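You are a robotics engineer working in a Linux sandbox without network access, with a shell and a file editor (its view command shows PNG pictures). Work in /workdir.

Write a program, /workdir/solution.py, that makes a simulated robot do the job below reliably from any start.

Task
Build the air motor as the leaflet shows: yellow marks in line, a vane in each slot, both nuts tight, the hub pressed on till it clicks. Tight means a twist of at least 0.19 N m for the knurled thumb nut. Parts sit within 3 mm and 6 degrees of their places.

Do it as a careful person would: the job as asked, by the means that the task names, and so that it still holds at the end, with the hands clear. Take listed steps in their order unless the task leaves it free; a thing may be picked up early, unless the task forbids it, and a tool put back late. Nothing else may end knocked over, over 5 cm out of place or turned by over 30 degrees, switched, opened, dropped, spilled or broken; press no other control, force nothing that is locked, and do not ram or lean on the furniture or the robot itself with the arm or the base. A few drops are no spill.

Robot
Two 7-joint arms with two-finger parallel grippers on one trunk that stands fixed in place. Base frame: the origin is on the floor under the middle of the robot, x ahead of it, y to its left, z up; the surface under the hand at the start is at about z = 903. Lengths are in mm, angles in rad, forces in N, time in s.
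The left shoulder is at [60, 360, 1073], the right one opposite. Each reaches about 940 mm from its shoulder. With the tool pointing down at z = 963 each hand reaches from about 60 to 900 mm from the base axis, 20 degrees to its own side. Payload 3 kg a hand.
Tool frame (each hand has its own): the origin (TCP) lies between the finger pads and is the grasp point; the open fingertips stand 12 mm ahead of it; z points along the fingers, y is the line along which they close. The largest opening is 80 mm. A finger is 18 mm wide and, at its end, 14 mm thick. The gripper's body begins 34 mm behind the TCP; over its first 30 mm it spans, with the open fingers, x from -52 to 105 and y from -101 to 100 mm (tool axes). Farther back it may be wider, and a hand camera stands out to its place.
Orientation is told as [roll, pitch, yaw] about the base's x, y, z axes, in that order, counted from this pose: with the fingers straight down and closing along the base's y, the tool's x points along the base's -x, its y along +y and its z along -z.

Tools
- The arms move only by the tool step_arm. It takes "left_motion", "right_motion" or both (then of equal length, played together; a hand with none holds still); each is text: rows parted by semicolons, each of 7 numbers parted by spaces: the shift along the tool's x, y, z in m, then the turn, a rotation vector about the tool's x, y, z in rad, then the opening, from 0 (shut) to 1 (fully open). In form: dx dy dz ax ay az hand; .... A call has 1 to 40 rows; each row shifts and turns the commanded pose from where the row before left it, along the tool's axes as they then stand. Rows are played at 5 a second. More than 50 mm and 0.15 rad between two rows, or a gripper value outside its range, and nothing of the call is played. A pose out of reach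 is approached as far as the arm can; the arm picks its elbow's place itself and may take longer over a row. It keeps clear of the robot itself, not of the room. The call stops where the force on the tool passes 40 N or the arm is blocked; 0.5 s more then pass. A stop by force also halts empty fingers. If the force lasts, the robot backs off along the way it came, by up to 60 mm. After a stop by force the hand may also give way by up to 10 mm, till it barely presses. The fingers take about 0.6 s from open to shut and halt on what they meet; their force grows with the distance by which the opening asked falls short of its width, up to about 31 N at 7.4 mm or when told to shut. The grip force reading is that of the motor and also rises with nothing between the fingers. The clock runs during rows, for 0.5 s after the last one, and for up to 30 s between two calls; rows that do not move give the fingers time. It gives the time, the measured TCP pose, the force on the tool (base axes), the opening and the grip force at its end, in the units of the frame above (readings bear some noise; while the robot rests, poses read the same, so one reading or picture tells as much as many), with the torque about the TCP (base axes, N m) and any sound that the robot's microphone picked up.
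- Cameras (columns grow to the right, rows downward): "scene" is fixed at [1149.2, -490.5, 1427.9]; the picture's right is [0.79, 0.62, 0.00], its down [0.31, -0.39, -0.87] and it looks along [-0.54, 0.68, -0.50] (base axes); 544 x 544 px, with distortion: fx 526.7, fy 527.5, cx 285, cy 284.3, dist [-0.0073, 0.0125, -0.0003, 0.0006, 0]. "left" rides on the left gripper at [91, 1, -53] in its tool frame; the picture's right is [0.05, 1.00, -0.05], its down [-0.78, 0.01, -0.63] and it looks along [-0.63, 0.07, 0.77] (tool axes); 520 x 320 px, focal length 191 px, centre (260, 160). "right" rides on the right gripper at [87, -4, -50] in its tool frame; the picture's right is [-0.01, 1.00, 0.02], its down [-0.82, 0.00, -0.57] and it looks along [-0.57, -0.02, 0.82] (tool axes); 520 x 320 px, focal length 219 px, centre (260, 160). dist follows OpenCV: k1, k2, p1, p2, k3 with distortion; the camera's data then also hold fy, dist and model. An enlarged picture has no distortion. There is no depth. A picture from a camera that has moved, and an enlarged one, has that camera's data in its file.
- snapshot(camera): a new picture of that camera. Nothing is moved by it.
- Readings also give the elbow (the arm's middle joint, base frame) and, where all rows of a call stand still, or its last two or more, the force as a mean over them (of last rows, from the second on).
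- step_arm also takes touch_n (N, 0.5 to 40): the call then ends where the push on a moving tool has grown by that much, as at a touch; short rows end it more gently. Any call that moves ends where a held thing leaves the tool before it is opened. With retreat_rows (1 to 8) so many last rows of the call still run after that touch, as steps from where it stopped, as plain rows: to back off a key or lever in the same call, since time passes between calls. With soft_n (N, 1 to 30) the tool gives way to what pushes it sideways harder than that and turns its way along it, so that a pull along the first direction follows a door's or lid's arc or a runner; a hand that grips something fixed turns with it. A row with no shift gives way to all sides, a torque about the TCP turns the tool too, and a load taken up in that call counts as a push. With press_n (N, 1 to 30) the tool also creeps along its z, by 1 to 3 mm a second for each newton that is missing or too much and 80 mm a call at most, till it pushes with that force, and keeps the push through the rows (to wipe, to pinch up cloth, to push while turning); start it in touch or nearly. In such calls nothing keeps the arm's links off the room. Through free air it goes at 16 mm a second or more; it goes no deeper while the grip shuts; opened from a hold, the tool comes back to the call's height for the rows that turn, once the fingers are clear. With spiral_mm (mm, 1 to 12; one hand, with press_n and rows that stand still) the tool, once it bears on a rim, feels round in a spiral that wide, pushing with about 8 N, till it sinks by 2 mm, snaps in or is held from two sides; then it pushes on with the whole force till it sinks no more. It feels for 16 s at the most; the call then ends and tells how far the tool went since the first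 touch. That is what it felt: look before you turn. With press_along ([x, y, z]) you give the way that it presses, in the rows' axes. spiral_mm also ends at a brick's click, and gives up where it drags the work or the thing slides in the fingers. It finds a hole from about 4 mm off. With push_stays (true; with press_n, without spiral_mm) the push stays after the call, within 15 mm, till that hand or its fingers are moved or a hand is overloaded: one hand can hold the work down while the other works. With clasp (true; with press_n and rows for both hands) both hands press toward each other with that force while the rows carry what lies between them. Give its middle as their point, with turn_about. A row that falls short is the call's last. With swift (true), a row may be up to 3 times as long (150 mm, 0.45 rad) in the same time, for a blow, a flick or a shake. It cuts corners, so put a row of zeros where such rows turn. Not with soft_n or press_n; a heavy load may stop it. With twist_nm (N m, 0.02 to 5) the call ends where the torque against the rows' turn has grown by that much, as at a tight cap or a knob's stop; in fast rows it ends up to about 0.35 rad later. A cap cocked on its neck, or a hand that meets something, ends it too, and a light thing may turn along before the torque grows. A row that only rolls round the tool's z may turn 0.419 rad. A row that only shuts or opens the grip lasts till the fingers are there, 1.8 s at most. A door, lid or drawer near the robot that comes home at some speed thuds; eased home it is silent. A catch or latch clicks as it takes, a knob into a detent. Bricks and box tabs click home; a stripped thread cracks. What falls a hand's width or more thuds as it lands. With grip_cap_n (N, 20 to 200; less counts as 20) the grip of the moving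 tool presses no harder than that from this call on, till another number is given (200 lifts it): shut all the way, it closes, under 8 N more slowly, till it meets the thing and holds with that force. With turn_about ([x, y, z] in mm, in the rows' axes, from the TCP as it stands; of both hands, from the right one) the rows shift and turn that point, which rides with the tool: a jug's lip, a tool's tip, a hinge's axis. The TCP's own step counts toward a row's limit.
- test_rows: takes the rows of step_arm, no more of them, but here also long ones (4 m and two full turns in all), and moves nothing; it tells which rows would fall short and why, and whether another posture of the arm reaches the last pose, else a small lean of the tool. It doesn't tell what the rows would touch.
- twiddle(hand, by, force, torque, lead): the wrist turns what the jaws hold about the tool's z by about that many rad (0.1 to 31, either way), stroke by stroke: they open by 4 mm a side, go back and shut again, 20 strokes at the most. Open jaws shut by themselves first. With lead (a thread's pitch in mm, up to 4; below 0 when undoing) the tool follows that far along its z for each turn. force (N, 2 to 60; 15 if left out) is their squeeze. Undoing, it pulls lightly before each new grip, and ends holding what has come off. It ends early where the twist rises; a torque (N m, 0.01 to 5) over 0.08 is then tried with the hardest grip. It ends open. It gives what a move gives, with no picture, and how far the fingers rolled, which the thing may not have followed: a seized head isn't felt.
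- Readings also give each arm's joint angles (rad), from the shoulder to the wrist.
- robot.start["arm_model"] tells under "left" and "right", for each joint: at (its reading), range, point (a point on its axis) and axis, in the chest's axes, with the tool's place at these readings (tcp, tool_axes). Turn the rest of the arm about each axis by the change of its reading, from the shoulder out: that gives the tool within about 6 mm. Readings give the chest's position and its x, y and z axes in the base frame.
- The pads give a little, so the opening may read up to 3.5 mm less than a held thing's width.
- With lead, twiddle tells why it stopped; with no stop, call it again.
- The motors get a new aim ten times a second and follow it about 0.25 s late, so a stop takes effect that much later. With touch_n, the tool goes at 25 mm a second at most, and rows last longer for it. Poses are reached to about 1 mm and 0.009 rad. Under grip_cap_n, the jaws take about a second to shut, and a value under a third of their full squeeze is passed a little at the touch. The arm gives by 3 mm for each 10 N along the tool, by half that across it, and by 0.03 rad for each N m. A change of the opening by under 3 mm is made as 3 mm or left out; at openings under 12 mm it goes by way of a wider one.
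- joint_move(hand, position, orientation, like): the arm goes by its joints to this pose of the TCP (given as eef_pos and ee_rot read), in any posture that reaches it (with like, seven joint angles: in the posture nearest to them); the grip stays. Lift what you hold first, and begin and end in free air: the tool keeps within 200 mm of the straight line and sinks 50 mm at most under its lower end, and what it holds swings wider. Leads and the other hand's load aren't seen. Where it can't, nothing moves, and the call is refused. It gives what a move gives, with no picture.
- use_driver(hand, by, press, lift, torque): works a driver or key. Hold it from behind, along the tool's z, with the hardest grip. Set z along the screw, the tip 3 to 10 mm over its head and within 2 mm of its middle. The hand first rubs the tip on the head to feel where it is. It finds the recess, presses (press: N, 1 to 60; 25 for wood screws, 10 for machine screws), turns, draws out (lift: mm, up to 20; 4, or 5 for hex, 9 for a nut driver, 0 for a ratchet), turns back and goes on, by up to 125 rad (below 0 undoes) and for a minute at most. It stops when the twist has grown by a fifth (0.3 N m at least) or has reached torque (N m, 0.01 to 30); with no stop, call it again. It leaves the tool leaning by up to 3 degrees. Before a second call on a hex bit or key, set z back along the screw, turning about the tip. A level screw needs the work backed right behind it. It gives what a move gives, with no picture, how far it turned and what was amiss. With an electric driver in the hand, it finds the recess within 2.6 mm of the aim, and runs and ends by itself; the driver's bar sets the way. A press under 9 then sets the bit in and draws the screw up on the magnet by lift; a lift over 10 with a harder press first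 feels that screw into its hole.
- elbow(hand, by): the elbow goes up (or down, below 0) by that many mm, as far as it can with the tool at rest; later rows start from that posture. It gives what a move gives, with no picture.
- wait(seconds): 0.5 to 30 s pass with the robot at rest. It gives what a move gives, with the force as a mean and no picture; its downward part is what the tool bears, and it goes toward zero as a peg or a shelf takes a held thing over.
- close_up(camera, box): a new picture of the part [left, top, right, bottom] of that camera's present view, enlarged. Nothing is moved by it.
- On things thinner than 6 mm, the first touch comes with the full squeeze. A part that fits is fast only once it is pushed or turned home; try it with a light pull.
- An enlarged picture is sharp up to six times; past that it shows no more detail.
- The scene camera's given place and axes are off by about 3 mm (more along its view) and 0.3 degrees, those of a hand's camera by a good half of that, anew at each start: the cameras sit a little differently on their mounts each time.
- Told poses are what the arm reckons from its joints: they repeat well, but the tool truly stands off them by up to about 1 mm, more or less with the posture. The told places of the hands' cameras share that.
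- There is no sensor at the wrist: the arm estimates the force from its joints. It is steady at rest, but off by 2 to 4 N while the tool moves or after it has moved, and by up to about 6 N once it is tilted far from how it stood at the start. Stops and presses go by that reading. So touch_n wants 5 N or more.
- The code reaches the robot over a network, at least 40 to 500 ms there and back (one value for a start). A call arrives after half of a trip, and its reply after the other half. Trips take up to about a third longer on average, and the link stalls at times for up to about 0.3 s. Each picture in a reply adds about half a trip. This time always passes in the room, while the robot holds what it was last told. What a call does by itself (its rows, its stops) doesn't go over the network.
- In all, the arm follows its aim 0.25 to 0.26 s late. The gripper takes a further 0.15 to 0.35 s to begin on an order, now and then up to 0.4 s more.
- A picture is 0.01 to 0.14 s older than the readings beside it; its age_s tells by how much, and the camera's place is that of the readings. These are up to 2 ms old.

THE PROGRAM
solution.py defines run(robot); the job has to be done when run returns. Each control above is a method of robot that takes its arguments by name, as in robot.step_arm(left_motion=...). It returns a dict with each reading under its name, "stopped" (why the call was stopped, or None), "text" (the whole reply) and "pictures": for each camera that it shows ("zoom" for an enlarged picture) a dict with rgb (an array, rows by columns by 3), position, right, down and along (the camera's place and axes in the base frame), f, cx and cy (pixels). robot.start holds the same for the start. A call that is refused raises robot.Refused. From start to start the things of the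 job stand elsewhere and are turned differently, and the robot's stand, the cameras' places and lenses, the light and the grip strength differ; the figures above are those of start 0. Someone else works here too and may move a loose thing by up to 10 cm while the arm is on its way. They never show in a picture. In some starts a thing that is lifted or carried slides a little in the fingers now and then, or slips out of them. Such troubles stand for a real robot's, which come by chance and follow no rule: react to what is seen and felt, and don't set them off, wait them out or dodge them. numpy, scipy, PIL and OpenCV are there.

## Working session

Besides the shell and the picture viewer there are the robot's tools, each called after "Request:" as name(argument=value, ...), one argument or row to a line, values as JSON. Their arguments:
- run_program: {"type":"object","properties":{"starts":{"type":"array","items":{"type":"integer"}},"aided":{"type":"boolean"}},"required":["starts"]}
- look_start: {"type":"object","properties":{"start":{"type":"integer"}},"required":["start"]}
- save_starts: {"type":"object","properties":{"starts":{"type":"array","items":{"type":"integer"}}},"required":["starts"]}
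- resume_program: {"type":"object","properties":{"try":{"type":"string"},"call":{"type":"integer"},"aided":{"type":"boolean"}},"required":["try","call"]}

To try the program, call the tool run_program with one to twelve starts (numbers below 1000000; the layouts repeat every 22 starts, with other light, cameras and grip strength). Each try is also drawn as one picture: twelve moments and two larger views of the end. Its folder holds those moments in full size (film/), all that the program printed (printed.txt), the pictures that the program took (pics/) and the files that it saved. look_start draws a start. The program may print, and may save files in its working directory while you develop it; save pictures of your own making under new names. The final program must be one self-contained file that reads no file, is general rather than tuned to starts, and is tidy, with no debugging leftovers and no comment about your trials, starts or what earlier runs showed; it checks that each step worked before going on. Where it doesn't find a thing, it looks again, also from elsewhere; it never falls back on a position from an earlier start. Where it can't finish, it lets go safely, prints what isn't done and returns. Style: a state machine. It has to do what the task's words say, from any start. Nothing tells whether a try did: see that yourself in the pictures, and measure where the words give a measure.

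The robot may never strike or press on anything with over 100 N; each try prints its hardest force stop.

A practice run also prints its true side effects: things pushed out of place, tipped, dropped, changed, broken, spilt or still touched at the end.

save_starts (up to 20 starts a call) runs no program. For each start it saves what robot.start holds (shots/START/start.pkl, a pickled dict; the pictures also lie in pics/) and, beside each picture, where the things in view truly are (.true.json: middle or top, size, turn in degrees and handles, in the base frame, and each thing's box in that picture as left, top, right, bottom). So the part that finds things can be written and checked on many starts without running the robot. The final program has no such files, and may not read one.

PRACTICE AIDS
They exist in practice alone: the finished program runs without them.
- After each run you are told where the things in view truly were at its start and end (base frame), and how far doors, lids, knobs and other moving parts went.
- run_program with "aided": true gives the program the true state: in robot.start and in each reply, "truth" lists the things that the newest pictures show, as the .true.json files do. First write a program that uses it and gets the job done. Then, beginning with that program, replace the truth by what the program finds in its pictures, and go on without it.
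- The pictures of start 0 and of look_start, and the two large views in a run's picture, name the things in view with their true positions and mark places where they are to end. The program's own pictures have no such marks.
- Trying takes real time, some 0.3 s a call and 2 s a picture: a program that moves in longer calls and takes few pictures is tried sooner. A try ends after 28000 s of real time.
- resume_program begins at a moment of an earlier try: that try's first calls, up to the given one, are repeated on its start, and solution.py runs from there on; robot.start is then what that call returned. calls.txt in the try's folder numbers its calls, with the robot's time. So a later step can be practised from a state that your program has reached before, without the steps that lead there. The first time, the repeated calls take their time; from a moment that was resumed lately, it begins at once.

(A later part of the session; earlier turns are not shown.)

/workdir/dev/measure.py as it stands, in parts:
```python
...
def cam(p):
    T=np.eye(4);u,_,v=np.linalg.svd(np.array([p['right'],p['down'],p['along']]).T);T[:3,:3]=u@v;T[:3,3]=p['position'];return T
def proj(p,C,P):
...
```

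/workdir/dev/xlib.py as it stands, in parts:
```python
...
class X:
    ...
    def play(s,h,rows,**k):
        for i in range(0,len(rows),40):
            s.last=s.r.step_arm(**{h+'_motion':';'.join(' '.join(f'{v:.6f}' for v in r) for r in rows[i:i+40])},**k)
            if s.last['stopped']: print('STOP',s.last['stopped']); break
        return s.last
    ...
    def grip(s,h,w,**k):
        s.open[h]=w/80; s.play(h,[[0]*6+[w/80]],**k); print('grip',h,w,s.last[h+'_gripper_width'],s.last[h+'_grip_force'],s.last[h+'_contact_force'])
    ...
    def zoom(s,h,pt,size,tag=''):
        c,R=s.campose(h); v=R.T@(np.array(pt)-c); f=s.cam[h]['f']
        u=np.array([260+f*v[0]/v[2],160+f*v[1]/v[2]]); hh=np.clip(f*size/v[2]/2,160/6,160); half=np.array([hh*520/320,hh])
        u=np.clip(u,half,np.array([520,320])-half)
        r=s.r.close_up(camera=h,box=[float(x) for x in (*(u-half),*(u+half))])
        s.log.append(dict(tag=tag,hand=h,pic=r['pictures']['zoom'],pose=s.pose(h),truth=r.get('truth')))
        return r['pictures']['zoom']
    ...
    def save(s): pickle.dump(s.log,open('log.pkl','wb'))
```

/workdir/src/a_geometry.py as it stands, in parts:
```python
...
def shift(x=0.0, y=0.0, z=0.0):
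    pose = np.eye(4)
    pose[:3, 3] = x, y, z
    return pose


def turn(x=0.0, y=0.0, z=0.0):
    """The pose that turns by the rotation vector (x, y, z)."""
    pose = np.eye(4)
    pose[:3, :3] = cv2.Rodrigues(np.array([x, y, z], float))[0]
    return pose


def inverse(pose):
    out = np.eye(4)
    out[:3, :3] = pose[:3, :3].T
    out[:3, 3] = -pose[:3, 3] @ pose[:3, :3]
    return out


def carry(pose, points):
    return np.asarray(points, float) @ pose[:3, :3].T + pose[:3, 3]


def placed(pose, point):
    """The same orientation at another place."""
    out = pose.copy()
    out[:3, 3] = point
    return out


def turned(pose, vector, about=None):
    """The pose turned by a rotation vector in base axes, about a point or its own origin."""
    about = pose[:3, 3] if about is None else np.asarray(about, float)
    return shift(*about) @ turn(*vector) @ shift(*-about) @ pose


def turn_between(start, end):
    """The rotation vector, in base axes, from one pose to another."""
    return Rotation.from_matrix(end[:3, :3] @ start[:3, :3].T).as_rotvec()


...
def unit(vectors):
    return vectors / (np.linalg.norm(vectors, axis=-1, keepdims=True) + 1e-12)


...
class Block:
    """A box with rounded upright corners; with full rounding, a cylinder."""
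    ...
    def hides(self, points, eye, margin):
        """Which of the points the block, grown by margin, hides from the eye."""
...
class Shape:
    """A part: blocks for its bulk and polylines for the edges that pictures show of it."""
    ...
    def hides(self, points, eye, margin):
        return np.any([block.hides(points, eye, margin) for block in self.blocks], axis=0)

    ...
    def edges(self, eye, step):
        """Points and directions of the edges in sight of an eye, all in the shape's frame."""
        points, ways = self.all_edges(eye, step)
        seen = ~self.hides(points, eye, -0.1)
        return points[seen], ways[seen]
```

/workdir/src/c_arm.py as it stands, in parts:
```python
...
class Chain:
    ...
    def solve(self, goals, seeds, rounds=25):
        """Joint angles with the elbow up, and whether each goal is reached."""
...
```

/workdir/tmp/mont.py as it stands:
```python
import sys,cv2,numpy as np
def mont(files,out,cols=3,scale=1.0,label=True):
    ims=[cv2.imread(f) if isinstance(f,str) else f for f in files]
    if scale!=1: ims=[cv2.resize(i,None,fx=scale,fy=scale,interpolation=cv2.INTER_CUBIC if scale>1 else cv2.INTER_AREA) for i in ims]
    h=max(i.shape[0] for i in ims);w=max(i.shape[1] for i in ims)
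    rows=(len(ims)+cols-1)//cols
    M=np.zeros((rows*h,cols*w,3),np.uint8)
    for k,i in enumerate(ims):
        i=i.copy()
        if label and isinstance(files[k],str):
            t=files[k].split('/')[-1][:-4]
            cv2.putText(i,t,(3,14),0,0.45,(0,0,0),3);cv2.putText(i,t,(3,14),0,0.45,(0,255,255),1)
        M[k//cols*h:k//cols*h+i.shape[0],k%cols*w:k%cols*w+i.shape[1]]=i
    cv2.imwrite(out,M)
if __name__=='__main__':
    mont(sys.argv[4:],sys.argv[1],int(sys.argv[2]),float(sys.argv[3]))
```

Request:
run_program(
  starts=[5,13,14,16],
  aided=true,
)

```text
start 5: the program ran to its end; ended at 27 s after 28 calls; force stops 0; side effects: none; picture: runs/008_start5/film.png
truly, at the start (base frame, mm): ball bearing middle [675.0, -146.0, 920.0], turned -101.0 degrees; ball bearing middle [688.0, -80.0, 920.0], turned -101.0 degrees; slotted rotor middle [594.0, -405.0, 947.0], turned -32.0 degrees; red motor cylinder middle [901.0, -58.0, 925.0], turned -81.0 degrees; rotor vane middle [647.0, -200.0, 928.0], turned 91.0 degrees; rotor vane middle [636.0, -241.0, 928.0], turned 83.0 degrees; rotor vane middle [634.0, -314.0, 928.0], turned 74.0 degrees; rotor vane middle [651.0, -329.0, 928.0], turned 88.0 degrees; motor end plate middle [751.0, -481.0, 920.0], turned 19.0 degrees; knurled thumb nut middle [595.0, -485.0, 917.0], turned -149.0 degrees; knurled thumb nut middle [710.0, -563.0, 908.0], turned -153.0 degrees; orange drive hub middle [576.0, -308.0, 909.0], turned 176.0 degrees; vice screw bar middle [436.0, -674.0, 944.0], turned to 0.0 degrees (shut 0.0, open 200.0); vice jaw middle [509.0, -688.0, 967.0], slid to 0.0 (shut 0.0, open 80.0); motor kit board middle [726.0, -282.0, 909.0], turned -101.0 degrees; air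 motor base middle [754.0, -288.0, 957.0], turned -101.0 degrees
truly, at the end (base frame, mm): ball bearing middle [675.0, -146.0, 920.0], turned -101.0 degrees; ball bearing middle [688.0, -80.0, 920.0], turned -101.0 degrees; slotted rotor middle [594.0, -405.0, 947.0], turned -32.0 degrees; red motor cylinder middle [901.0, -58.0, 925.0], turned -81.0 degrees; rotor vane middle [647.0, -200.0, 928.0], turned 91.0 degrees; rotor vane middle [636.0, -241.0, 928.0], turned 83.0 degrees; rotor vane middle [634.0, -314.0, 928.0], turned 74.0 degrees; rotor vane middle [651.0, -329.0, 928.0], turned 88.0 degrees; motor end plate middle [751.0, -481.0, 920.0], turned 19.0 degrees; knurled thumb nut middle [595.0, -485.0, 917.0], turned -149.0 degrees; knurled thumb nut middle [710.0, -563.0, 908.0], turned -153.0 degrees; orange drive hub middle [576.0, -308.0, 909.0], turned 176.0 degrees; vice jaw middle [509.0, -688.0, 967.0], slid to 0.0 (shut 0.0, open 80.0); vice screw bar middle [436.0, -674.0, 944.0], turned to 0.0 degrees (shut 0.0, open 200.0); air motor base middle [754.0, -288.0, 957.0], turned -101.0 degrees; motor kit board middle [726.0, -282.0, 909.0], turned -101.0 degrees
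truly, parts that move: vice screw bar turns from 0 (shut) to 200 (open) degrees: 0 at the start, 0 to 0 on the way, 0 at the end; vice jaw slides from 0 (shut) to 80 (open) mm: 0 at the start, 0 to 0 on the way, 0 at the end

start 13: the program ran to its end; ended at 22 s after 28 calls; force stops 0; side effects: none; picture: runs/008_start13/film.png
truly, at the start (base frame, mm): ball bearing middle [677.0, 143.0, 916.0], turned -81.0 degrees; ball bearing middle [667.0, 209.0, 916.0], turned -132.0 degrees; slotted rotor middle [843.0, 251.0, 943.0], turned -60.0 degrees; red motor cylinder middle [722.0, 275.0, 925.0], turned -161.0 degrees; rotor vane middle [698.0, 98.0, 924.0], turned 87.0 degrees; rotor vane middle [678.0, 36.0, 924.0], turned 111.0 degrees; rotor vane middle [710.0, 14.0, 924.0], turned 89.0 degrees; rotor vane middle [712.0, -20.0, 924.0], turned 89.0 degrees; motor end plate middle [855.0, -145.0, 919.0], turned 106.0 degrees; knurled thumb nut middle [803.0, 170.0, 913.0], turned -5.0 degrees; knurled thumb nut middle [732.0, -217.0, 913.0], turned -104.0 degrees; orange drive hub middle [652.0, -101.0, 905.0], turned -169.0 degrees; vice jaw middle [703.0, -421.0, 963.0], slid to 0.0 (shut 0.0, open 80.0); vice screw bar middle [629.0, -433.0, 940.0], turned to 0.0 degrees (shut 0.0, open 200.0); motor kit board middle [770.0, 34.0, 905.0], turned -81.0 degrees; motor leaflet middle [682.0, 577.0, 1027.0], turned -78.0 degrees
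truly, at the end (base frame, mm): ball bearing middle [677.0, 143.0, 916.0], turned -81.0 degrees; ball bearing middle [667.0, 209.0, 916.0], turned -132.0 degrees; slotted rotor middle [843.0, 251.0, 943.0], turned -60.0 degrees; red motor cylinder middle [722.0, 275.0, 925.0], turned -161.0 degrees; rotor vane middle [698.0, 98.0, 924.0], turned 87.0 degrees; rotor vane middle [678.0, 36.0, 924.0], turned 111.0 degrees; rotor vane middle [710.0, 14.0, 924.0], turned 89.0 degrees; rotor vane middle [712.0, -20.0, 924.0], turned 89.0 degrees; motor end plate middle [855.0, -145.0, 919.0], turned 106.0 degrees; knurled thumb nut middle [803.0, 170.0, 913.0], turned -5.0 degrees; knurled thumb nut middle [732.0, -217.0, 913.0], turned -104.0 degrees; orange drive hub middle [652.0, -101.0, 905.0], turned -169.0 degrees; vice jaw middle [703.0, -421.0, 963.0], slid to 0.0 (shut 0.0, open 80.0); vice screw bar middle [629.0, -433.0, 940.0], turned to 0.0 degrees (shut 0.0, open 200.0); air motor base middle [798.0, 38.0, 952.0], turned -81.0 degrees; motor leaflet middle [682.0, 577.0, 1027.0], turned -78.0 degrees
truly, parts that move: vice jaw slides from 0 (shut) to 80 (open) mm: 0 at the start, 0 to 0 on the way, 0 at the end; vice screw bar turns from 0 (shut) to 200 (open) degrees: 0 at the start, 0 to 0 on the way, 0 at the end

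start 14: the program ran to its end; ended at 25 s after 28 calls; force stops 0; side effects: none; picture: runs/008_start14/film.png
truly, at the start (base frame, mm): ball bearing middle [560.0, 206.0, 926.0], turned -81.0 degrees; ball bearing middle [549.0, 272.0, 926.0], turned -81.0 degrees; slotted rotor middle [512.0, 319.0, 954.0], turned -19.0 degrees; red motor cylinder middle [678.0, 352.0, 935.0], turned -122.0 degrees; rotor vane middle [560.0, 143.0, 935.0], turned 95.0 degrees; rotor vane middle [585.0, 121.0, 935.0], turned 109.0 degrees; rotor vane middle [556.0, 61.0, 935.0], turned 90.0 degrees; rotor vane middle [572.0, 16.0, 935.0], turned 108.0 degrees; motor end plate middle [746.0, -66.0, 930.0], turned 85.0 degrees; knurled thumb nut middle [541.0, -52.0, 915.0], turned -78.0 degrees; knurled thumb nut middle [522.0, 137.0, 914.0], turned 173.0 degrees; orange drive hub middle [613.0, -134.0, 926.0], turned 38.0 degrees; vice jaw middle [592.0, -360.0, 973.0], slid to 0.0 (shut 0.0, open 80.0); motor leaflet middle [545.0, 621.0, 1037.0], turned -84.0 degrees; pipe plug middle [766.0, 359.0, 910.0], turned -67.0 degrees; pipe plug middle [776.0, 403.0, 910.0], turned -83.0 degrees
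truly, at the end (base frame, mm): ball bearing middle [560.0, 206.0, 926.0], turned -81.0 degrees; ball bearing middle [549.0, 272.0, 926.0], turned -81.0 degrees; slotted rotor middle [512.0, 319.0, 954.0], turned -19.0 degrees; red motor cylinder middle [678.0, 352.0, 935.0], turned -122.0 degrees; rotor vane middle [560.0, 143.0, 935.0], turned 95.0 degrees; rotor vane middle [585.0, 121.0, 935.0], turned 109.0 degrees; rotor vane middle [556.0, 61.0, 935.0], turned 90.0 degrees; rotor vane middle [572.0, 16.0, 935.0], turned 108.0 degrees; motor end plate middle [746.0, -66.0, 930.0], turned 85.0 degrees; knurled thumb nut middle [541.0, -52.0, 915.0], turned -78.0 degrees; knurled thumb nut middle [522.0, 137.0, 914.0], turned 173.0 degrees; orange drive hub middle [613.0, -134.0, 926.0], turned 38.0 degrees; vice jaw middle [592.0, -360.0, 973.0], slid to 0.0 (shut 0.0, open 80.0); vice screw bar middle [518.0, -372.0, 950.0], turned to 0.0 degrees (shut 0.0, open 200.0); motor leaflet middle [545.0, 621.0, 1037.0], turned -84.0 degrees; air motor base middle [683.0, 101.0, 963.0], turned -81.0 degrees
truly, parts that move: vice jaw slides from 0 (shut) to 80 (open) mm: 0 at the start, 0 to 0 on the way, 0 at the end; vice screw bar turns from 0 (shut) to 200 (open) degrees: 0 at the start, 0 to 0 on the way, 0 at the end

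start 16: the program ran to its end; ended at 28 s after 28 calls; force stops 0; side effects: none; picture: runs/008_start16/film.png
truly, at the start (base frame, mm): ball bearing middle [683.0, -26.0, 930.0], turned -27.0 degrees; ball bearing middle [687.0, 41.0, 930.0], turned -93.0 degrees; slotted rotor middle [938.0, 21.0, 927.0], turned -94.0 degrees; red motor cylinder middle [790.0, 57.0, 939.0], turned -118.0 degrees; rotor vane middle [652.0, -84.0, 938.0], turned 98.0 degrees; rotor vane middle [669.0, -114.0, 938.0], turned 90.0 degrees; rotor vane middle [661.0, -158.0, 938.0], turned 70.0 degrees; rotor vane middle [654.0, -222.0, 938.0], turned 73.0 degrees; motor end plate middle [797.0, -368.0, 932.0], turned 93.0 degrees; knurled thumb nut middle [805.0, -264.0, 927.0], turned -75.0 degrees; knurled thumb nut middle [763.0, -440.0, 916.0], turned -102.0 degrees; orange drive hub middle [913.0, -161.0, 918.0], turned -130.0 degrees; vice jaw middle [592.0, -587.0, 977.0], slid to 0.0 (shut 0.0, open 80.0); vice screw bar middle [517.0, -583.0, 954.0], turned to 0.0 degrees (shut 0.0, open 200.0); motor leaflet middle [762.0, 397.0, 1040.0], turned -92.0 degrees; air motor base middle [782.0, -157.0, 967.0], turned -93.0 degrees
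truly, at the end (base frame, mm): ball bearing middle [683.0, -26.0, 930.0], turned -27.0 degrees; ball bearing middle [687.0, 41.0, 930.0], turned -93.0 degrees; slotted rotor middle [938.0, 21.0, 927.0], turned -94.0 degrees; red motor cylinder middle [790.0, 57.0, 939.0], turned -118.0 degrees; rotor vane middle [652.0, -84.0, 938.0], turned 98.0 degrees; rotor vane middle [669.0, -114.0, 938.0], turned 90.0 degrees; rotor vane middle [661.0, -158.0, 938.0], turned 70.0 degrees; rotor vane middle [654.0, -222.0, 938.0], turned 73.0 degrees; motor end plate middle [797.0, -368.0, 932.0], turned 93.0 degrees; knurled thumb nut middle [805.0, -264.0, 927.0], turned -75.0 degrees; knurled thumb nut middle [763.0, -440.0, 916.0], turned -102.0 degrees; orange drive hub middle [913.0, -161.0, 918.0], turned -130.0 degrees; vice jaw middle [592.0, -587.0, 977.0], slid to 0.0 (shut 0.0, open 80.0); vice screw bar middle [517.0, -583.0, 954.0], turned to 0.0 degrees (shut 0.0, open 200.0); air motor base middle [782.0, -157.0, 967.0], turned -93.0 degrees; marker pen middle [955.0, -350.0, 917.0], turned -3.0 degrees
truly, parts that move: vice jaw slides from 0 (shut) to 80 (open) mm: 0 at the start, 0 to 0 on the way, 0 at the end; vice screw bar turns from 0 (shut) to 200 (open) degrees: 0 at the start, 0 to 0 on the way, 0 at the end
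```

```bash
cd /workdir; ls runs; d=$(ls -d runs/*start5 | tail -1); cat $d/log.txt | cut -c1-200; f=($(ls $d/pics/*.png | grep -v 000_)); python3 tmp/mont.py tmp/a.png 4 0.9 ${f[@]}
```

```text
003_start11
005_start0
006_start0
007_start11
008_start13
008_start14
008_start16
008_start5
go right [ 400 -450 1290] err [0.3 1.2 0. ] [0. 0. 0.] F [0.7, -0.6, 1.6] q [-0.101, -0.607, -0.101, 2.082, -0.058, 1.663, -0.19] t 9.2
4 [ 0.52  0.54 -0.    0.87 -0.    1.73  0.32]
go left [ 657.71   19.72 1235.43] err [-1.11 -0.02  0.47] [ 2.    2.   -4.48] F [-0.4, 1.1, -0.7] q [0.487, 0.539, 0.052, 0.876, -0.024, 1.728, 0.339] t 11.1
go left [ 400  450 1290] err [ 2.6  1.5 -0.4] [ 0.01 -2.    9.  ] F [2.2, 0.2, -1.7] q [0.187, -0.635, -0.291, 2.075, -0.171, 1.676, -0.077] t 14.9
0 [ 0.34  0.53 -0.    0.91  0.    1.71  0.53]
go right [ 707.89 -132.24 1232.83] err [-0.59 -0.96  1.77] [ 3.   -2.    1.52] F [-1.9, 2.1, -1.0] q [0.195, 0.532, 0.244, 0.904, -0.127, 1.717, 0.583] t 18.7
0 [ 0.14  0.24 -0.    1.34 -0.    1.56  0.34]
go right [ 680.83 -269.6  1232.83] err [-0.73 -0.9  -0.43] [-4.    4.    0.53] F [-2.3, -0.9, 0.8] q [-0.012, 0.239, 0.187, 1.344, -0.04, 1.564, 0.363] t 20.9
0 [-0.08  0.12 -0.    1.5  -0.    1.52  0.12]
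go right [ 653.77 -406.96 1232.83] err [-0.17  0.36 -0.33] [ 2.   -3.   -2.48] F [-1.7, -0.2, -2.9] q [-0.157, 0.119, 0.086, 1.504, -0.012, 1.517, 0.12] t 23.2
0 [-0.31  0.12 -0.    1.5  -0.    1.52 -0.12]
go right [ 626.72 -544.32 1232.83] err [ 1.28  2.52 -0.43] [ 3.   -2.   -2.48] F [-0.3, -1.1, -1.3] q [-0.286, 0.12, -0.024, 1.501, 0.0, 1.517, -0.119] t 26.0
```

View /workdir/tmp/a.png

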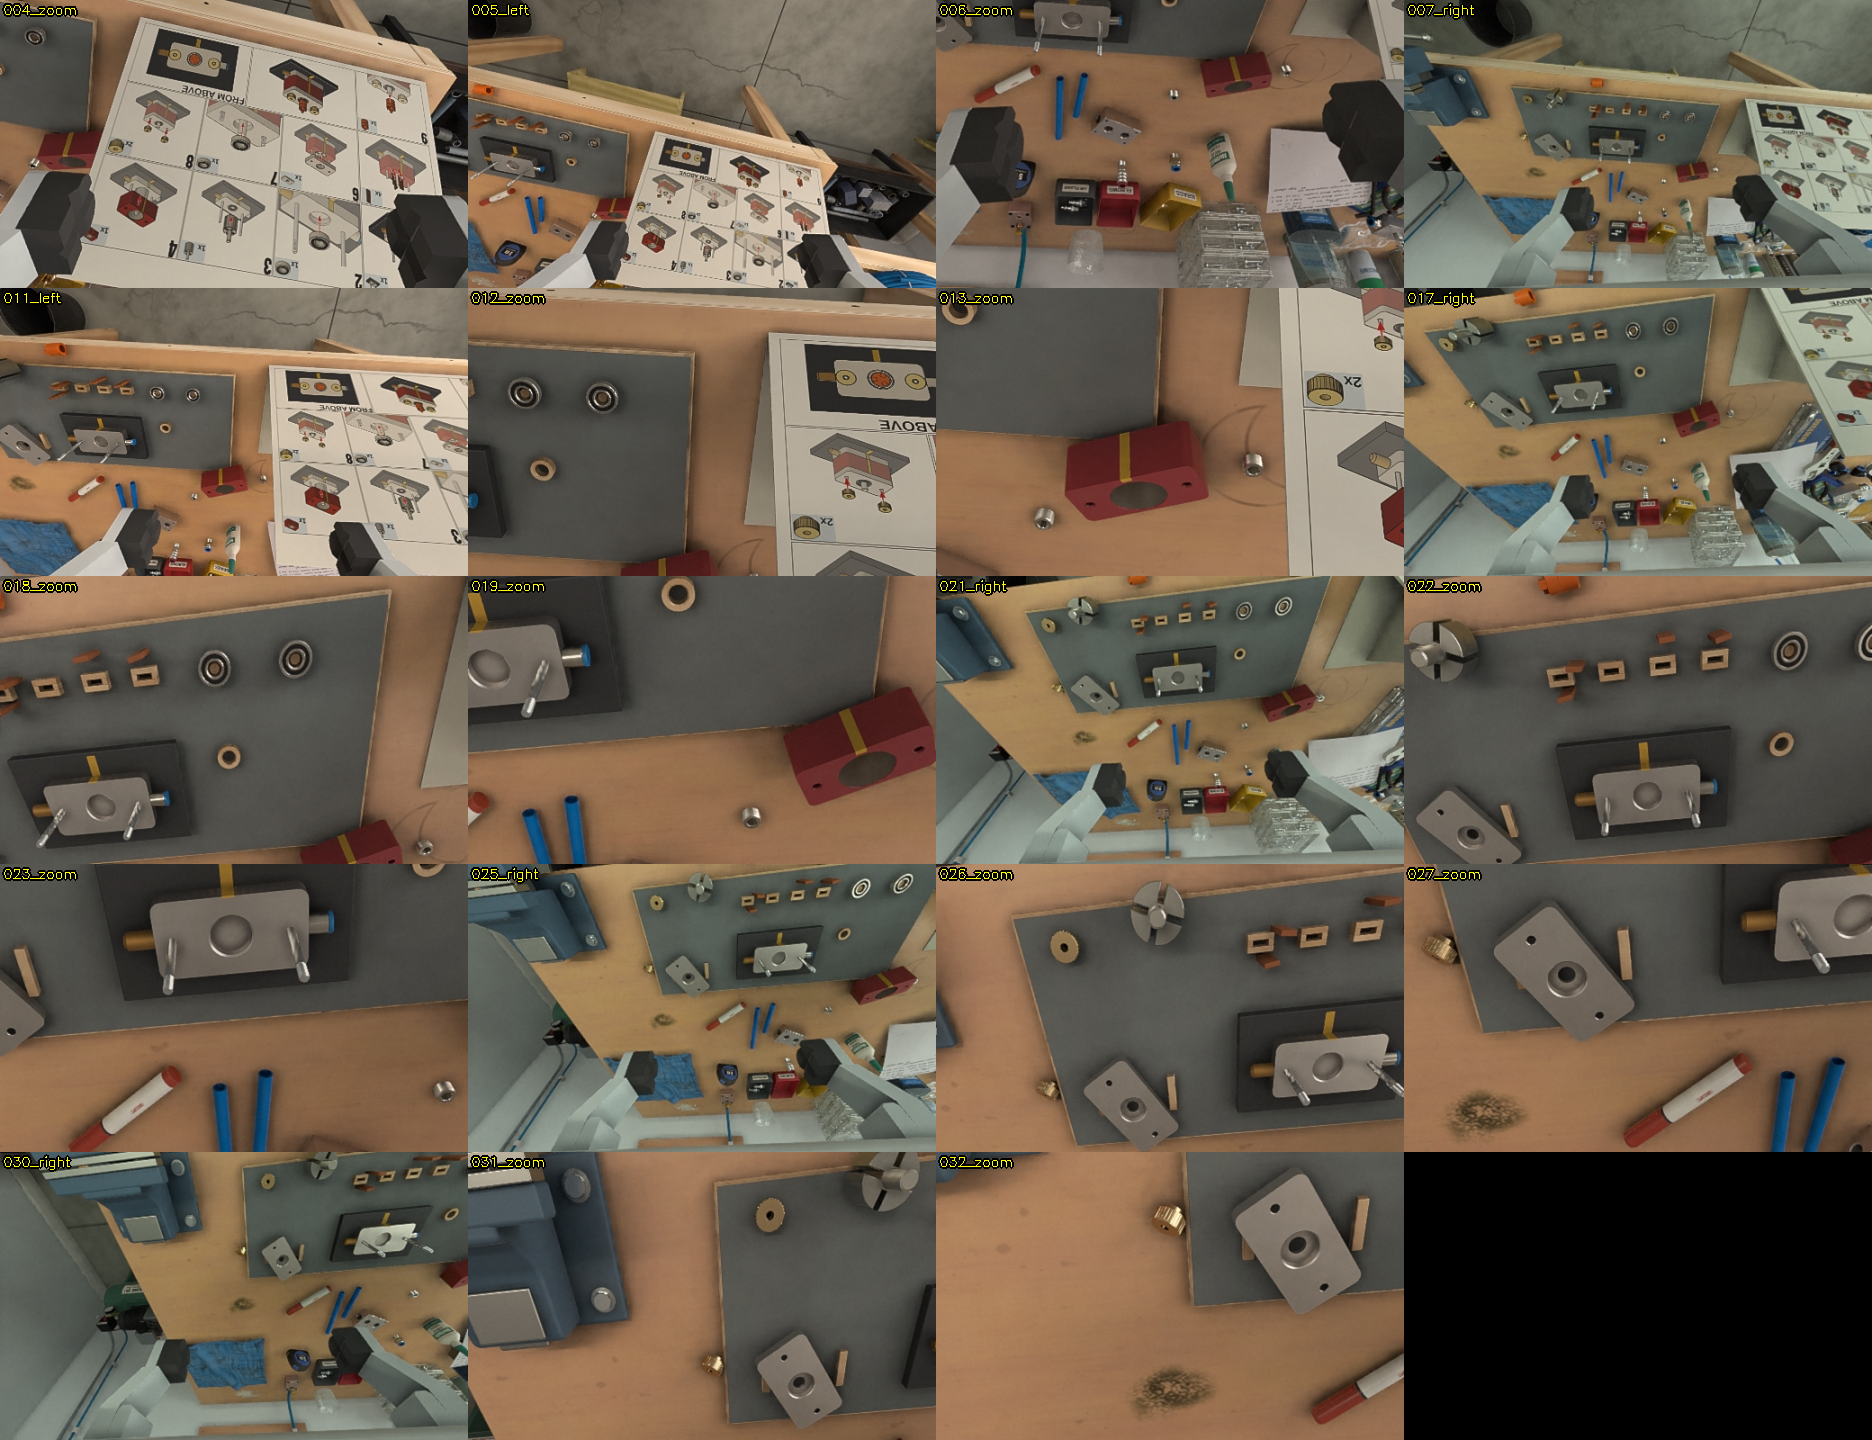

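```bash
cd /workdir
cat > src/b_vision.py <<'E'


# ---------------------------------------------------------------- pictures


def camera_pose(picture):
    pose = shift(*picture["position"])
    left, _, right = np.linalg.svd(np.column_stack([picture[k] for k in ("right", "down", "along")]))
    pose[:3, :3] = left @ right
    return pose


def sample(image, pixels):
    """The image's values at an array of pixels (rows by columns by 2)."""
    pixels = pixels.astype(np.float32)
    return cv2.remap(image, pixels[..., 0], pixels[..., 1], cv2.INTER_LINEAR, borderMode=cv2.BORDER_REPLICATE)


class View:
    """A picture, the place of its camera, and the things known to stand in its way."""

    DIRECTIONS = 12

    def __init__(self, picture, pose, screens=()):
        self.pose, self.eye, self.screens = pose, pose[:3, 3], list(screens)
        self.focal = picture["f"]
        self.centre = np.array([picture["cx"], picture["cy"]]) - 0.5
        self.rgb = cv2.GaussianBlur(picture["rgb"].astype(np.float32), (0, 0), 0.8)
        self.size = np.array(self.rgb.shape[1::-1])
        gx, gy = (cv2.Scharr(self.rgb, -1, *order, scale=1 / 32) for order in ((1, 0), (0, 1)))
        tensor = np.dstack([(gx * gx).sum(2), (gx * gy).sum(2), (gy * gy).sum(2)])
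        grain = float(np.percentile(tensor[..., 0] + tensor[..., 2], 35))
        self.tensor = tensor / (6 * grain + 2.0)
        self.maps = {}

    def project(self, points):
        local = (points - self.eye) @ self.pose[:3, :3]
        return local[..., :2] / np.maximum(local[..., 2:], 1.0) * self.focal + self.centre

    def inside(self, pixels, border=3):
        return ((pixels > border) & (pixels < self.size - 1 - border)).all(-1)

    def pixels_per_mm(self, point):
        return self.focal / max((point - self.eye) @ self.pose[:3, 2], 1.0)

    def unscreened(self, points, others=()):
        clear = np.ones(len(points), bool)
        for shape, pose in [*self.screens, *others]:
            back = inverse(pose)
            local, eye = carry(back, points), carry(back, self.eye)
            rays = unit(local - eye)
            near = np.linalg.norm(np.cross(rays, shape.middle - eye), axis=1) < shape.reach + 1
            if near.any():
                clear[near] &= ~shape.hides(local[near], eye, 0.4)
        return clear

    def outline(self, shape, pose, step, others=(), size=1.0):
        """A shape's edge points in sight, and the direction across each edge in the picture."""
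        points, ways = shape.edges(carry(inverse(pose), self.eye) / size, step)
        points, ways = carry(pose, points * size), ways @ pose[:3, :3].T
        run = self.project(points + 0.1 * ways) - self.project(points)
        keep = self.unscreened(points, others)
        keep &= np.linalg.norm(run, axis=1) > 0.025 * self.pixels_per_mm(pose[:3, 3])
        return points[keep], unit(run[keep])[:, ::-1] * [1, -1]

    @staticmethod
    def edge_strength(tensor, nx, ny):
        """The slope across a direction, and from 0 to 1 how clearly an edge runs along it."""
        total = tensor[..., 0] + tensor[..., 2]
        across = np.maximum(tensor[..., 0] * nx * nx + 2 * tensor[..., 1] * nx * ny + tensor[..., 2] * ny * ny, 0)
        return np.sqrt(across), np.clip((5 * across - 4 * total - 0.4) / (total + 1), 0, 1)

    def edges_near(self, pixels, normals, reach):
        """Offsets and strengths of the picture's edges along each normal."""
        steps = np.arange(-reach - 1, reach + 2)
        lines = pixels[:, None] + normals[:, None] * steps[:, None]
        beside = normals[:, None, ::-1] * [1, -1]
        tensor = sum(sample(self.tensor, lines + k * beside) for k in (-1.5, 0, 1.5)) / 3
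        slope, strength = self.edge_strength(tensor, normals[:, :1], normals[:, 1:])
        before, here, after = slope[:, :-2], slope[:, 1:-1], slope[:, 2:]
        peak = (here > before) & (here >= after)
        offsets = steps[1:-1] + peak * 0.5 * (before - after) / np.minimum(before - 2 * here + after, -1e-6)
        return offsets, peak * strength[:, 1:-1]

    def edge_maps(self, slack):
        """For each direction, how much nearer than by chance an edge is to each pixel."""
        if slack not in self.maps:
            grid = np.dstack(np.meshgrid(*map(np.arange, self.size))).astype(np.float32)
            disc = cv2.getStructuringElement(cv2.MORPH_ELLIPSE, (2 * slack + 1,) * 2)
            maps = []
            for angle in np.arange(self.DIRECTIONS) * np.pi / self.DIRECTIONS:
                normal = np.array([np.cos(angle), np.sin(angle)], np.float32)
                slope, strength = self.edge_strength(self.tensor, *normal)
                crest = (slope >= sample(slope, grid + normal)) & (slope >= sample(slope, grid - normal))
                hit = cv2.GaussianBlur(cv2.dilate(strength * crest, disc), (0, 0), 0.6 * slack)
                maps.append(100 * (hit - 0.6 * cv2.blur(hit, (8 * slack + 9,) * 2)))
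            self.maps[slack] = np.pad(np.array(maps, np.int8)[:, 1:-1, 1:-1], ((0, 0), (1, 1), (1, 1)))
        return self.maps[slack]


def scan(shape, pose, moves, views, slack, others=(), step=2.0):
    """How well the shape's edges meet the pictures' edges, within slack mm, for each shift of the pose."""
    total, count = np.zeros(len(moves)), np.zeros(len(moves))
    middle = carry(pose, shape.middle)
    for view in views:
        share = view.inside(view.project(middle + moves), 0)
        if not share.any():
            continue
        points, normals = view.outline(shape, pose, step, others)
        maps = view.edge_maps(int(np.clip(round(slack * view.pixels_per_mm(middle)), 1, 12)))
        bins = np.rint(np.arctan2(normals[:, 1], normals[:, 0]) / np.pi * view.DIRECTIONS).astype(int) % view.DIRECTIONS
        local = ((points - view.eye) @ view.pose[:3, :3]).astype(np.float32).T
        moved = (moves[share] @ view.pose[:3, :3]).astype(np.float32).T[..., None]
        gain = np.float32(view.focal) / (local[2] + moved[2])
        column, row = (np.clip(((local[k] + moved[k]) * gain + np.float32(view.centre[k] + 0.5)).astype(np.int32),
                               0, view.size[k] - 1) for k in (0, 1))
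        total[share] += maps[bins, row, column].sum(1) / 100
        count[share] += len(points)
    return total / (count + 8)


@dataclass
class Fit:
    pose: np.ndarray
    support: float
    size: float = 1.0


def fit(shape, pose, views, spread, others=(), widths=(1.2, 0.6, 0.3, 0.15), axes=np.eye(4), size_spread=1e-6):
    """Pull the shape's edges onto the pictures' edges.

    spread: how far the pose may be off along and about the given axes (mm and rad).
    The support is the share of the edges in sight that the pictures bear out.
    """
    axes, size, support = axes[:3, :3], 1.0, 0.0
    stiffness = np.maximum([*spread, size_spread], 1e-6) ** -2.0
    moved = np.zeros(7)
    step = 1.0 if shape.reach < 45 else 2.0
    for width in widths:
        middle = carry(pose, shape.middle * size)
        measured = []
        for view in views:
            points, normals = view.outline(shape, pose, step, others, size)
            keep = view.inside(view.project(points))
            if keep.sum() < 5:
                continue
            points, normals = points[keep], normals[keep]
            pixels = view.project(points)
            pull = np.column_stack([((view.project(points + 0.01 * a) - pixels) * normals).sum(1) for a in axes.T]) * 100
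            lever = (points - middle) @ axes
            slope = np.c_[pull, np.cross(lever, pull), (lever * pull).sum(1)]
            blur = max(width * view.pixels_per_mm(middle), 0.6)
            measured.append((slope, blur, *view.edges_near(pixels, normals, int(3 * blur) + 2)))
        if not measured:
            return Fit(pose, 0.0, size)
        change = np.zeros(7)
        for _ in range(8):
            matrix, vector, borne = np.diag(stiffness), -stiffness * moved, []
            for slope, blur, offsets, strengths in measured:
                miss = (offsets - (slope @ change)[:, None]) / blur
                belief = strengths * np.exp(-0.5 * miss ** 2)
                belief /= (belief.sum(1, keepdims=True) + 0.15) * 6 * blur ** 2
                matrix += slope.T @ (slope * belief.sum(1, keepdims=True))
                vector += slope.T @ (belief * offsets).sum(1)
                borne.append((np.minimum(2 * strengths, 1) * (np.abs(miss) < 2)).max(1))
            change = np.linalg.solve(matrix, vector)
        support = float(np.concatenate(borne).mean())
        moved += change
        size *= 1 + change[6]
        pose = turned(pose, axes @ change[3:6])
        pose = placed(pose, middle + axes @ change[:3] - pose[:3, :3] @ shape.middle * size)
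    return Fit(pose, support, size)
E
cat > dev/common.py <<'E'
import os,sys,pickle,glob,json,re,time
os.environ['OPENBLAS_NUM_THREADS']='1'
sys.path.insert(0,'/workdir/tmp')
from mont import mont
import types
def load(pat='*'):
    src=''.join(open(f).read() for f in sorted(glob.glob(f'/workdir/src/{pat}.py')))
    open('/workdir/tmp/joined.py','w').write(src)
    m=types.ModuleType('joined'); sys.modules['joined']=m
    exec(compile(src,'/workdir/tmp/joined.py','exec'),m.__dict__)
    return {k:v for k,v in m.__dict__.items() if not k.startswith('__')}
import numpy as np,cv2
np.set_printoptions(precision=2,suppress=True,linewidth=200)
def draw(view,items,im=None,others=(),step=1.0,size=1.0):
    im=np.ascontiguousarray(view.rgb[...,::-1].clip(0,255).astype('u1')) if im is None else im
    for k,(shape,pose) in enumerate(items):
        for q in view.project(view.outline(shape,pose,step,others,size)[0]):
            if np.abs(q).max()<2000: cv2.circle(im,tuple(int(x) for x in np.round(q*16)),9,(0,255,0),-1,cv2.LINE_AA,4)
    return im
E
cat > dev/fing.py <<'E'
from common import *
globals().update(load('[ab]_*'))
D=dict(hx=8.7,pad=10.4,top=-6.3,st=8.5,tx=6.7,tz=11.5,out=15.2)
def fingers(w,d):
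    g=type('g',(),d); L=[];B=[]
    for s in(-1,1):
        y=lambda v:s*(w/2+v)
        B.append(Block(1,1,0,.1,at=(0,y(5))))
        L+=[[[g.hx,y(g.pad),g.top+1],[g.hx,y(g.pad),7]],[[g.hx,y(2),g.top],[g.hx,y(14.5),g.top]],[[-g.hx,y(1.5),g.top],[-g.hx,y(7.7),g.top]],[[-8,y(g.st),g.top],[8,y(g.st),g.top]],[[g.tx,y(1.5),g.tz],[g.tx,y(13.5),g.tz]],[[g.hx,y(g.out),g.top+1],[g.hx,y(g.out),7]]]
    S=Shape(B,L); S.blocks=[Block(1,1,100,100.1,at=(900,0))]; S.middle=np.zeros(3); S.reach=40; return S
data=[]
for f in sorted(glob.glob('/workdir/runs/*/log.pkl')):
    for e in pickle.load(open(f,'rb')):
        if e['tag']=='fingers' and 'w' in e:
            T=shift(*e['pose'][0]);T[:3,:3]=e['pose'][1]; data.append((View(e['pic'],inverse(T)@camera_pose(e['pic'])),e['w']))
g=np.arange(-4,4.1,.8); moves=np.array(list(itertools.product(g,g,g)))
for it in range(6):
    res=[];ims=[];out=[]
    for v,w in data:
        S=fingers(w,D); sc=scan(S,np.eye(4),moves,[v],.6,step=1.); F=fit(S,shift(*moves[sc.argmax()]),[v],[3,3,3,.003,.003,.003],widths=(.6,.3,.15,.15))
        out.append([w,*F.pose[:3,3],*turn_between(np.eye(4),F.pose)*1000,F.support]); ims.append(draw(v,[(S,F.pose)]))
        P,n=v.outline(S,F.pose,1.); u=v.project(P); o,s=v.edges_near(u,n,4); j=(s*np.exp(-o*o/18)).argmax(1); i=np.arange(len(j))
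        keys=['hx','pad','top','st','out']
        J=np.column_stack([((v.project(v.outline(fingers(w,{**D,k:D[k]+1e-3}),F.pose,1.)[0])-u)*n).sum(1)*1e3 for k in keys])
        Jp=np.column_stack([((v.project(P+a*1e-3)-u)*n).sum(1)*1e3 for a in np.eye(3)])
        W=(np.sqrt(s[i,j]/(1+o[i,j]**2))*v.inside(u))[:,None]; A=np.c_[J,o[i,j]]*W; Jp=Jp*W
        res.append(A-Jp@np.linalg.lstsq(Jp,A,rcond=None)[0])
    A=np.vstack(res); x=np.linalg.lstsq(A[:,:-1],A[:,-1],rcond=None)[0]
    for k,d in zip(keys,x): D[k]+=d
print(D); print(np.array(out)); print(np.mean(out,0),np.std(out,0)); mont(ims[:4],'/workdir/tmp/a.png',2,1.4)
E
cd dev; time python3 fing.py
```

```text
{'hx': np.float64(20.84572386564163), 'pad': np.float64(72.31035539982939), 'top': np.float64(-34.17387648372388), 'st': np.float64(70.18218053599045), 'tx': 6.7, 'tz': 11.5, 'out': np.float64(23.900195310025975)}
[[80.    1.58  0.8  -0.82 -0.81 -0.    0.65  0.83]
 [80.    0.76  1.6  -3.25 -0.56 -0.    0.44  0.82]
 [80.1   2.4   2.4  -0.8  -0.71  0.    0.58  0.88]
 [80.1   3.97  0.8  -2.44 -2.07 -0.    1.64  0.92]
 [80.1   1.58  1.6  -1.62  0.24 -0.   -0.17  0.78]
 [80.1  -0.01 -0.   -0.01 -0.48 -0.    0.38  0.92]
 [79.9   0.78 -0.    1.58 -2.29 -0.    1.82  0.94]
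 [79.9   0.    0.8   1.6  -0.66  0.    0.55  0.87]]
[80.02  1.38  1.   -0.72 -0.92 -0.    0.73  0.87] [0.08 1.24 0.77 1.63 0.79 0.   0.62 0.05]
real	0m4.225s
user	0m3.751s
sys	0m0.271s
```

View /workdir/tmp/a.png

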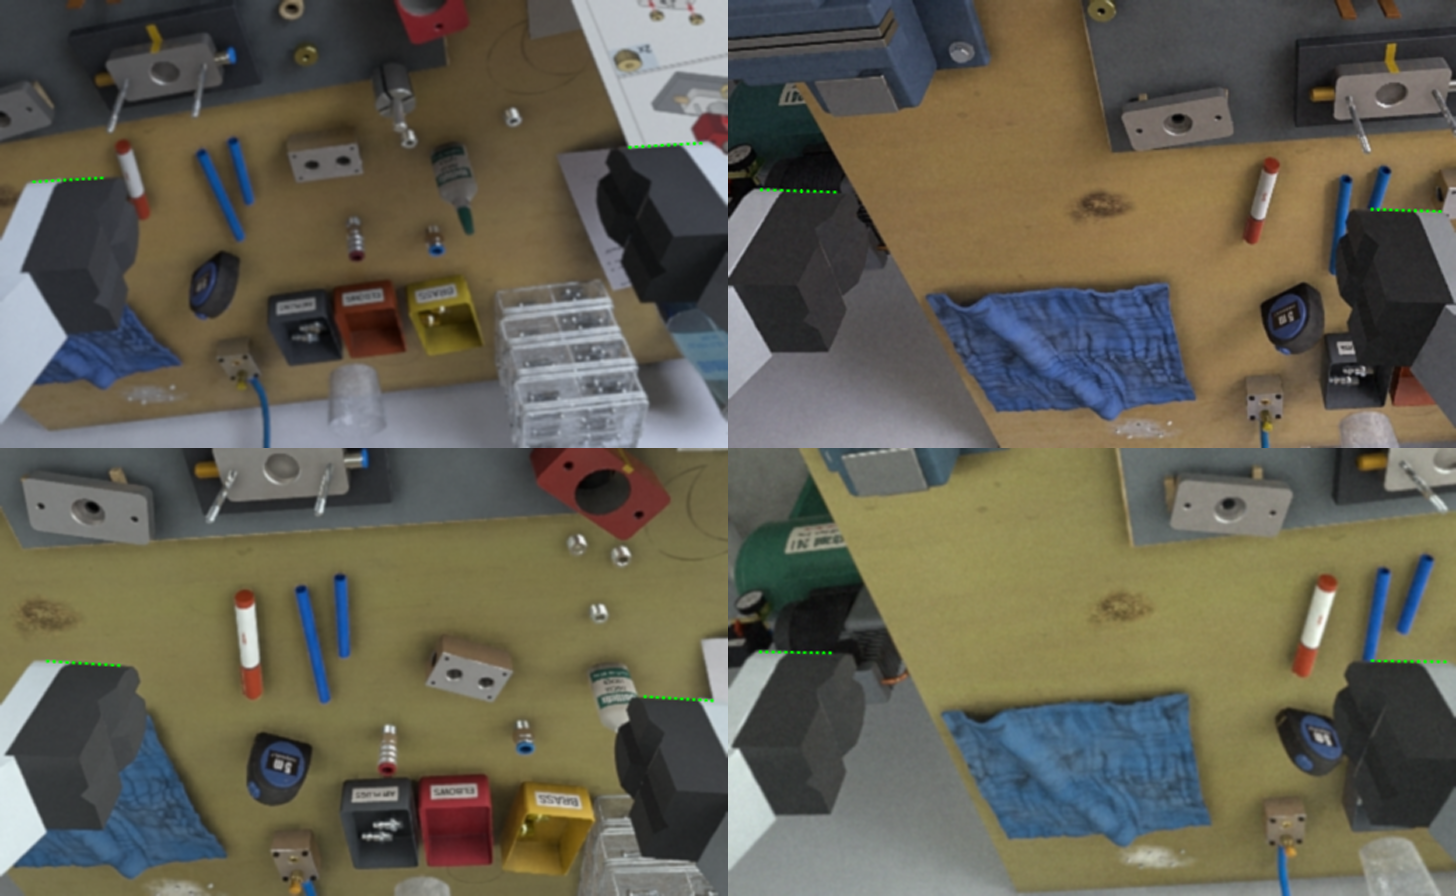

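```bash
cd /workdir/dev; python3 - <<'E'
s=open('fing.py').read()
a=s.index('data=[]')
s=s[:a]+'''
def mkv(e):
    T=shift(*e['pose'][0]);T[:3,:3]=e['pose'][1]; return View(e['pic'],inverse(T)@camera_pose(e['pic']))
own=[(mkv(e),{'own30':29.4,'own0':0,'own80':79.7}[e['tag']]) for e in pickle.load(open('/workdir/runs/006_start0/log.pkl','rb')) if e['tag'][:3]=='own']
groups=[own]
for f in sorted(glob.glob('/workdir/runs/*/log.pkl')):
    for e in pickle.load(open(f,'rb')):
        if e['tag']=='fingers' and 'w' in e: groups.append([(mkv(e),80.)])
g=np.arange(-4,4.1,.8); moves=np.array(list(itertools.product(g,g,g)))
poses=[shift(*moves[sum(scan(fingers(w,D),np.eye(4),moves,[v],.6,step=1.) for v,w in G).argmax()]) for G in groups]
keys=['hx','pad','top','st','out','tz']
for it,L in enumerate([1.5,1.2,1,.8,.6,.5,.4,.3,.3,.3]):
    rows=[];ims=[]; N=6*len(groups)+len(keys)
    for gi,G in enumerate(groups):
        T=poses[gi]
        for v,w in G:
            S=fingers(w,D); ims.append(draw(v,[(S,T)])); R=max(2,int(L*v.pixels_per_mm(np.zeros(3))))
            P,n=v.outline(S,T,1.); u=v.project(P); o,s=v.edges_near(u,n,R); j=(s*np.exp(-2*o*o/R**2)).argmax(1); i=np.arange(len(j))
            J=np.zeros((len(P),N+1))
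            J[:,-1-len(keys):-1]=np.column_stack([((v.project(v.outline(fingers(w,{**D,k:D[k]+1e-3}),T,1.)[0])-u)*n).sum(1)*1e3 for k in keys])
            for k in range(6):
                d=np.zeros(6);d[k]=1e-4; J[:,6*gi+k]=((v.project(carry(shift(*d[:3])@turn(*d[3:]),P))-u)*n).sum(1)*1e4
            J[:,-1]=o[i,j]; rows.append(J*(np.sqrt(s[i,j]/(1+(2*o[i,j]/R)**2))*v.inside(u))[:,None])
    A=np.vstack(rows); sig=np.array([2,2,2,.003,.003,.003]*len(groups)+[.5]*len(keys))
    cur=np.r_[np.concatenate([np.r_[T[:3,3],turn_between(np.eye(4),T)] for T in poses]),np.zeros(len(keys))]
    x=np.linalg.solve(A[:,:-1].T@A[:,:-1]+np.diag(sig**-2.),A[:,:-1].T@A[:,-1]-cur/sig**2)
    for k,d in zip(keys,x[-len(keys):]): D[k]=float(D[k]+d)
    poses=[shift(*x[6*i:6*i+3])@turn(*x[6*i+3:6*i+6])@T for i,T in enumerate(poses)]
out=np.array([np.r_[T[:3,3],turn_between(np.eye(4),T)*1000] for T in poses])
print(D); print(out); print(np.mean(out,0),np.std(out,0)); mont(ims[:6],'/workdir/tmp/a.png',3,1.)
'''
open('fing.py','w').write(s)
E
python3 fing.py
```

```text
{'hx': 8.479547140239605, 'pad': 8.773536524142608, 'top': -6.699888917350631, 'st': 7.626552345416003, 'tx': 6.7, 'tz': 9.87728336111393, 'out': 13.646864674352239}
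[[ 3.95  0.77 -1.18 10.57 -0.68 10.21]
 [ 1.33  1.13  1.04 -1.44 -1.89  0.17]
 [ 0.38  1.3  -1.33  0.15 -1.2   0.54]
 [ 3.69  2.7  -0.19 -0.9  -2.17 -0.05]
 [ 3.29  0.86 -0.36 -1.46 -0.81  2.31]
 [ 2.8   1.92 -0.86  0.78 -0.61 -0.47]
 [ 3.31  0.64 -0.93 -0.84 -1.03  0.48]
 [ 2.27  1.86  2.09 -2.76 -2.01  1.61]
 [ 2.83  0.83  0.91 -1.44 -0.28  0.93]]
[ 2.65  1.33 -0.09  0.3  -1.19  1.75] [1.09 0.65 1.11 3.76 0.64 3.1 ]
```

View /workdir/tmp/a.png

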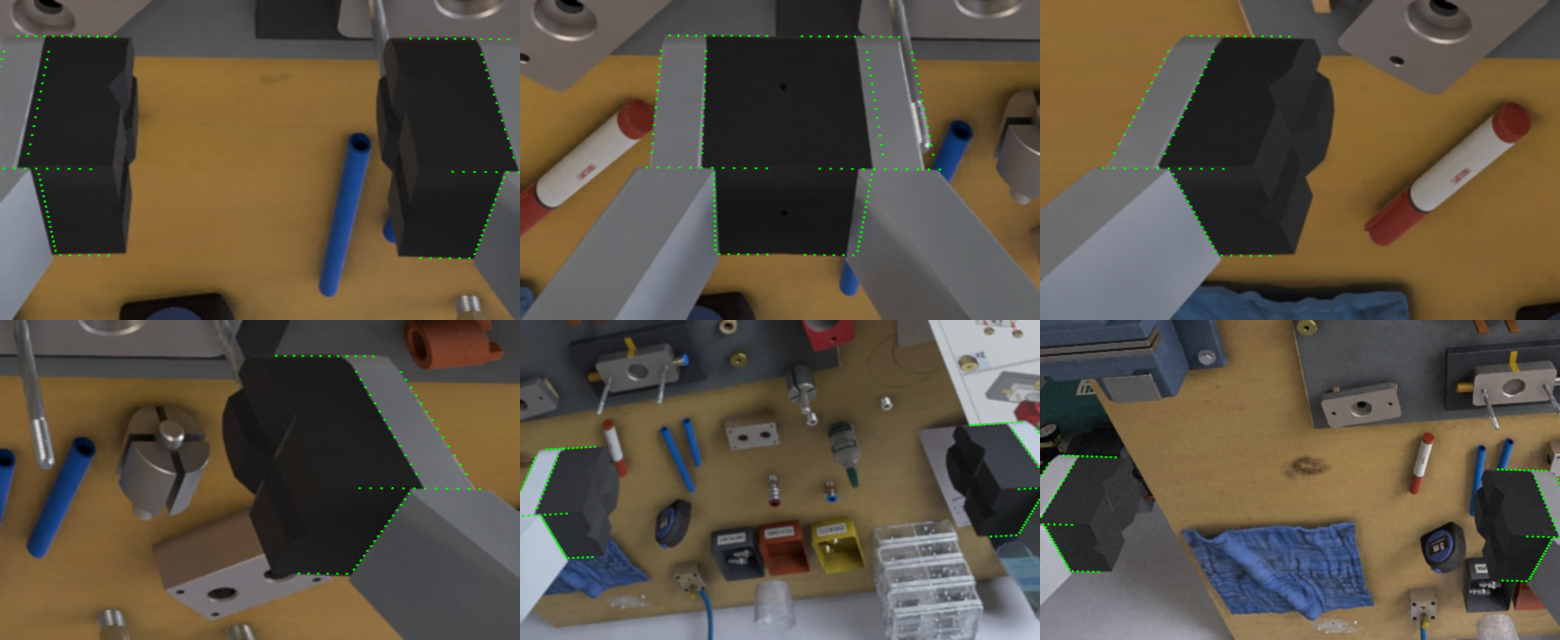

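```bash
cd /workdir/dev; sed -i 's/^D=dict.*/D=dict(hx=8.7,pad=8.3,top=-6.5,st=7.2,tx=6.7,tz=10.8,out=13.3)/' fing.py; python3 fing.py; cp ../solution.py survey_collect.py; cat > ../solution.py <<'E'
import sys,os
sys.path.insert(0,'/workdir/dev')
from xlib import *
def run(robot):
    sys.stdout=open('log.txt','w',buffering=1)
    x=X(robot)
    for h in ('left','right'):
        for w in (80,40,0,80):
            x.grip(h,w); x.play(h,[[0]*6+[w/80]]*3)
            x.zoom(h,x.pose(h)[0]-[5,0,0],{80:74,40:50,0:34}[w],'cal'); x.log[-1]['w']=x.last[h+'_gripper_width']
    x.save()
E
```

```text
{'hx': 8.207381003253937, 'pad': 8.06795795016667, 'top': -6.904071545520727, 'st': 6.779487694195232, 'tx': 6.7, 'tz': 9.451257523455839, 'out': 12.877367489049313}
[[ 5.23  0.27 -1.69  1.24 -2.96 -4.74]
 [-0.84 -1.13  2.93  0.49  0.66  1.34]
 [ 1.79  1.36 -1.97  0.06 -1.28  0.55]
 [ 5.03  2.67 -0.82 -0.97 -1.85 -0.32]
 [ 4.58  0.83 -0.92 -1.56 -0.53  2.56]
 [ 0.49 -0.65  0.92  4.02 -0.8  -1.57]
 [ 4.68  0.61 -1.56 -0.93 -0.82  0.87]
 [ 3.59  1.77  1.5  -2.73 -1.87  1.43]
 [ 4.12  0.74  0.29 -1.55 -0.22  1.11]]
[ 3.18  0.72 -0.15 -0.21 -1.07  0.14] [2.06 1.1  1.57 1.87 1.   2.04]
```

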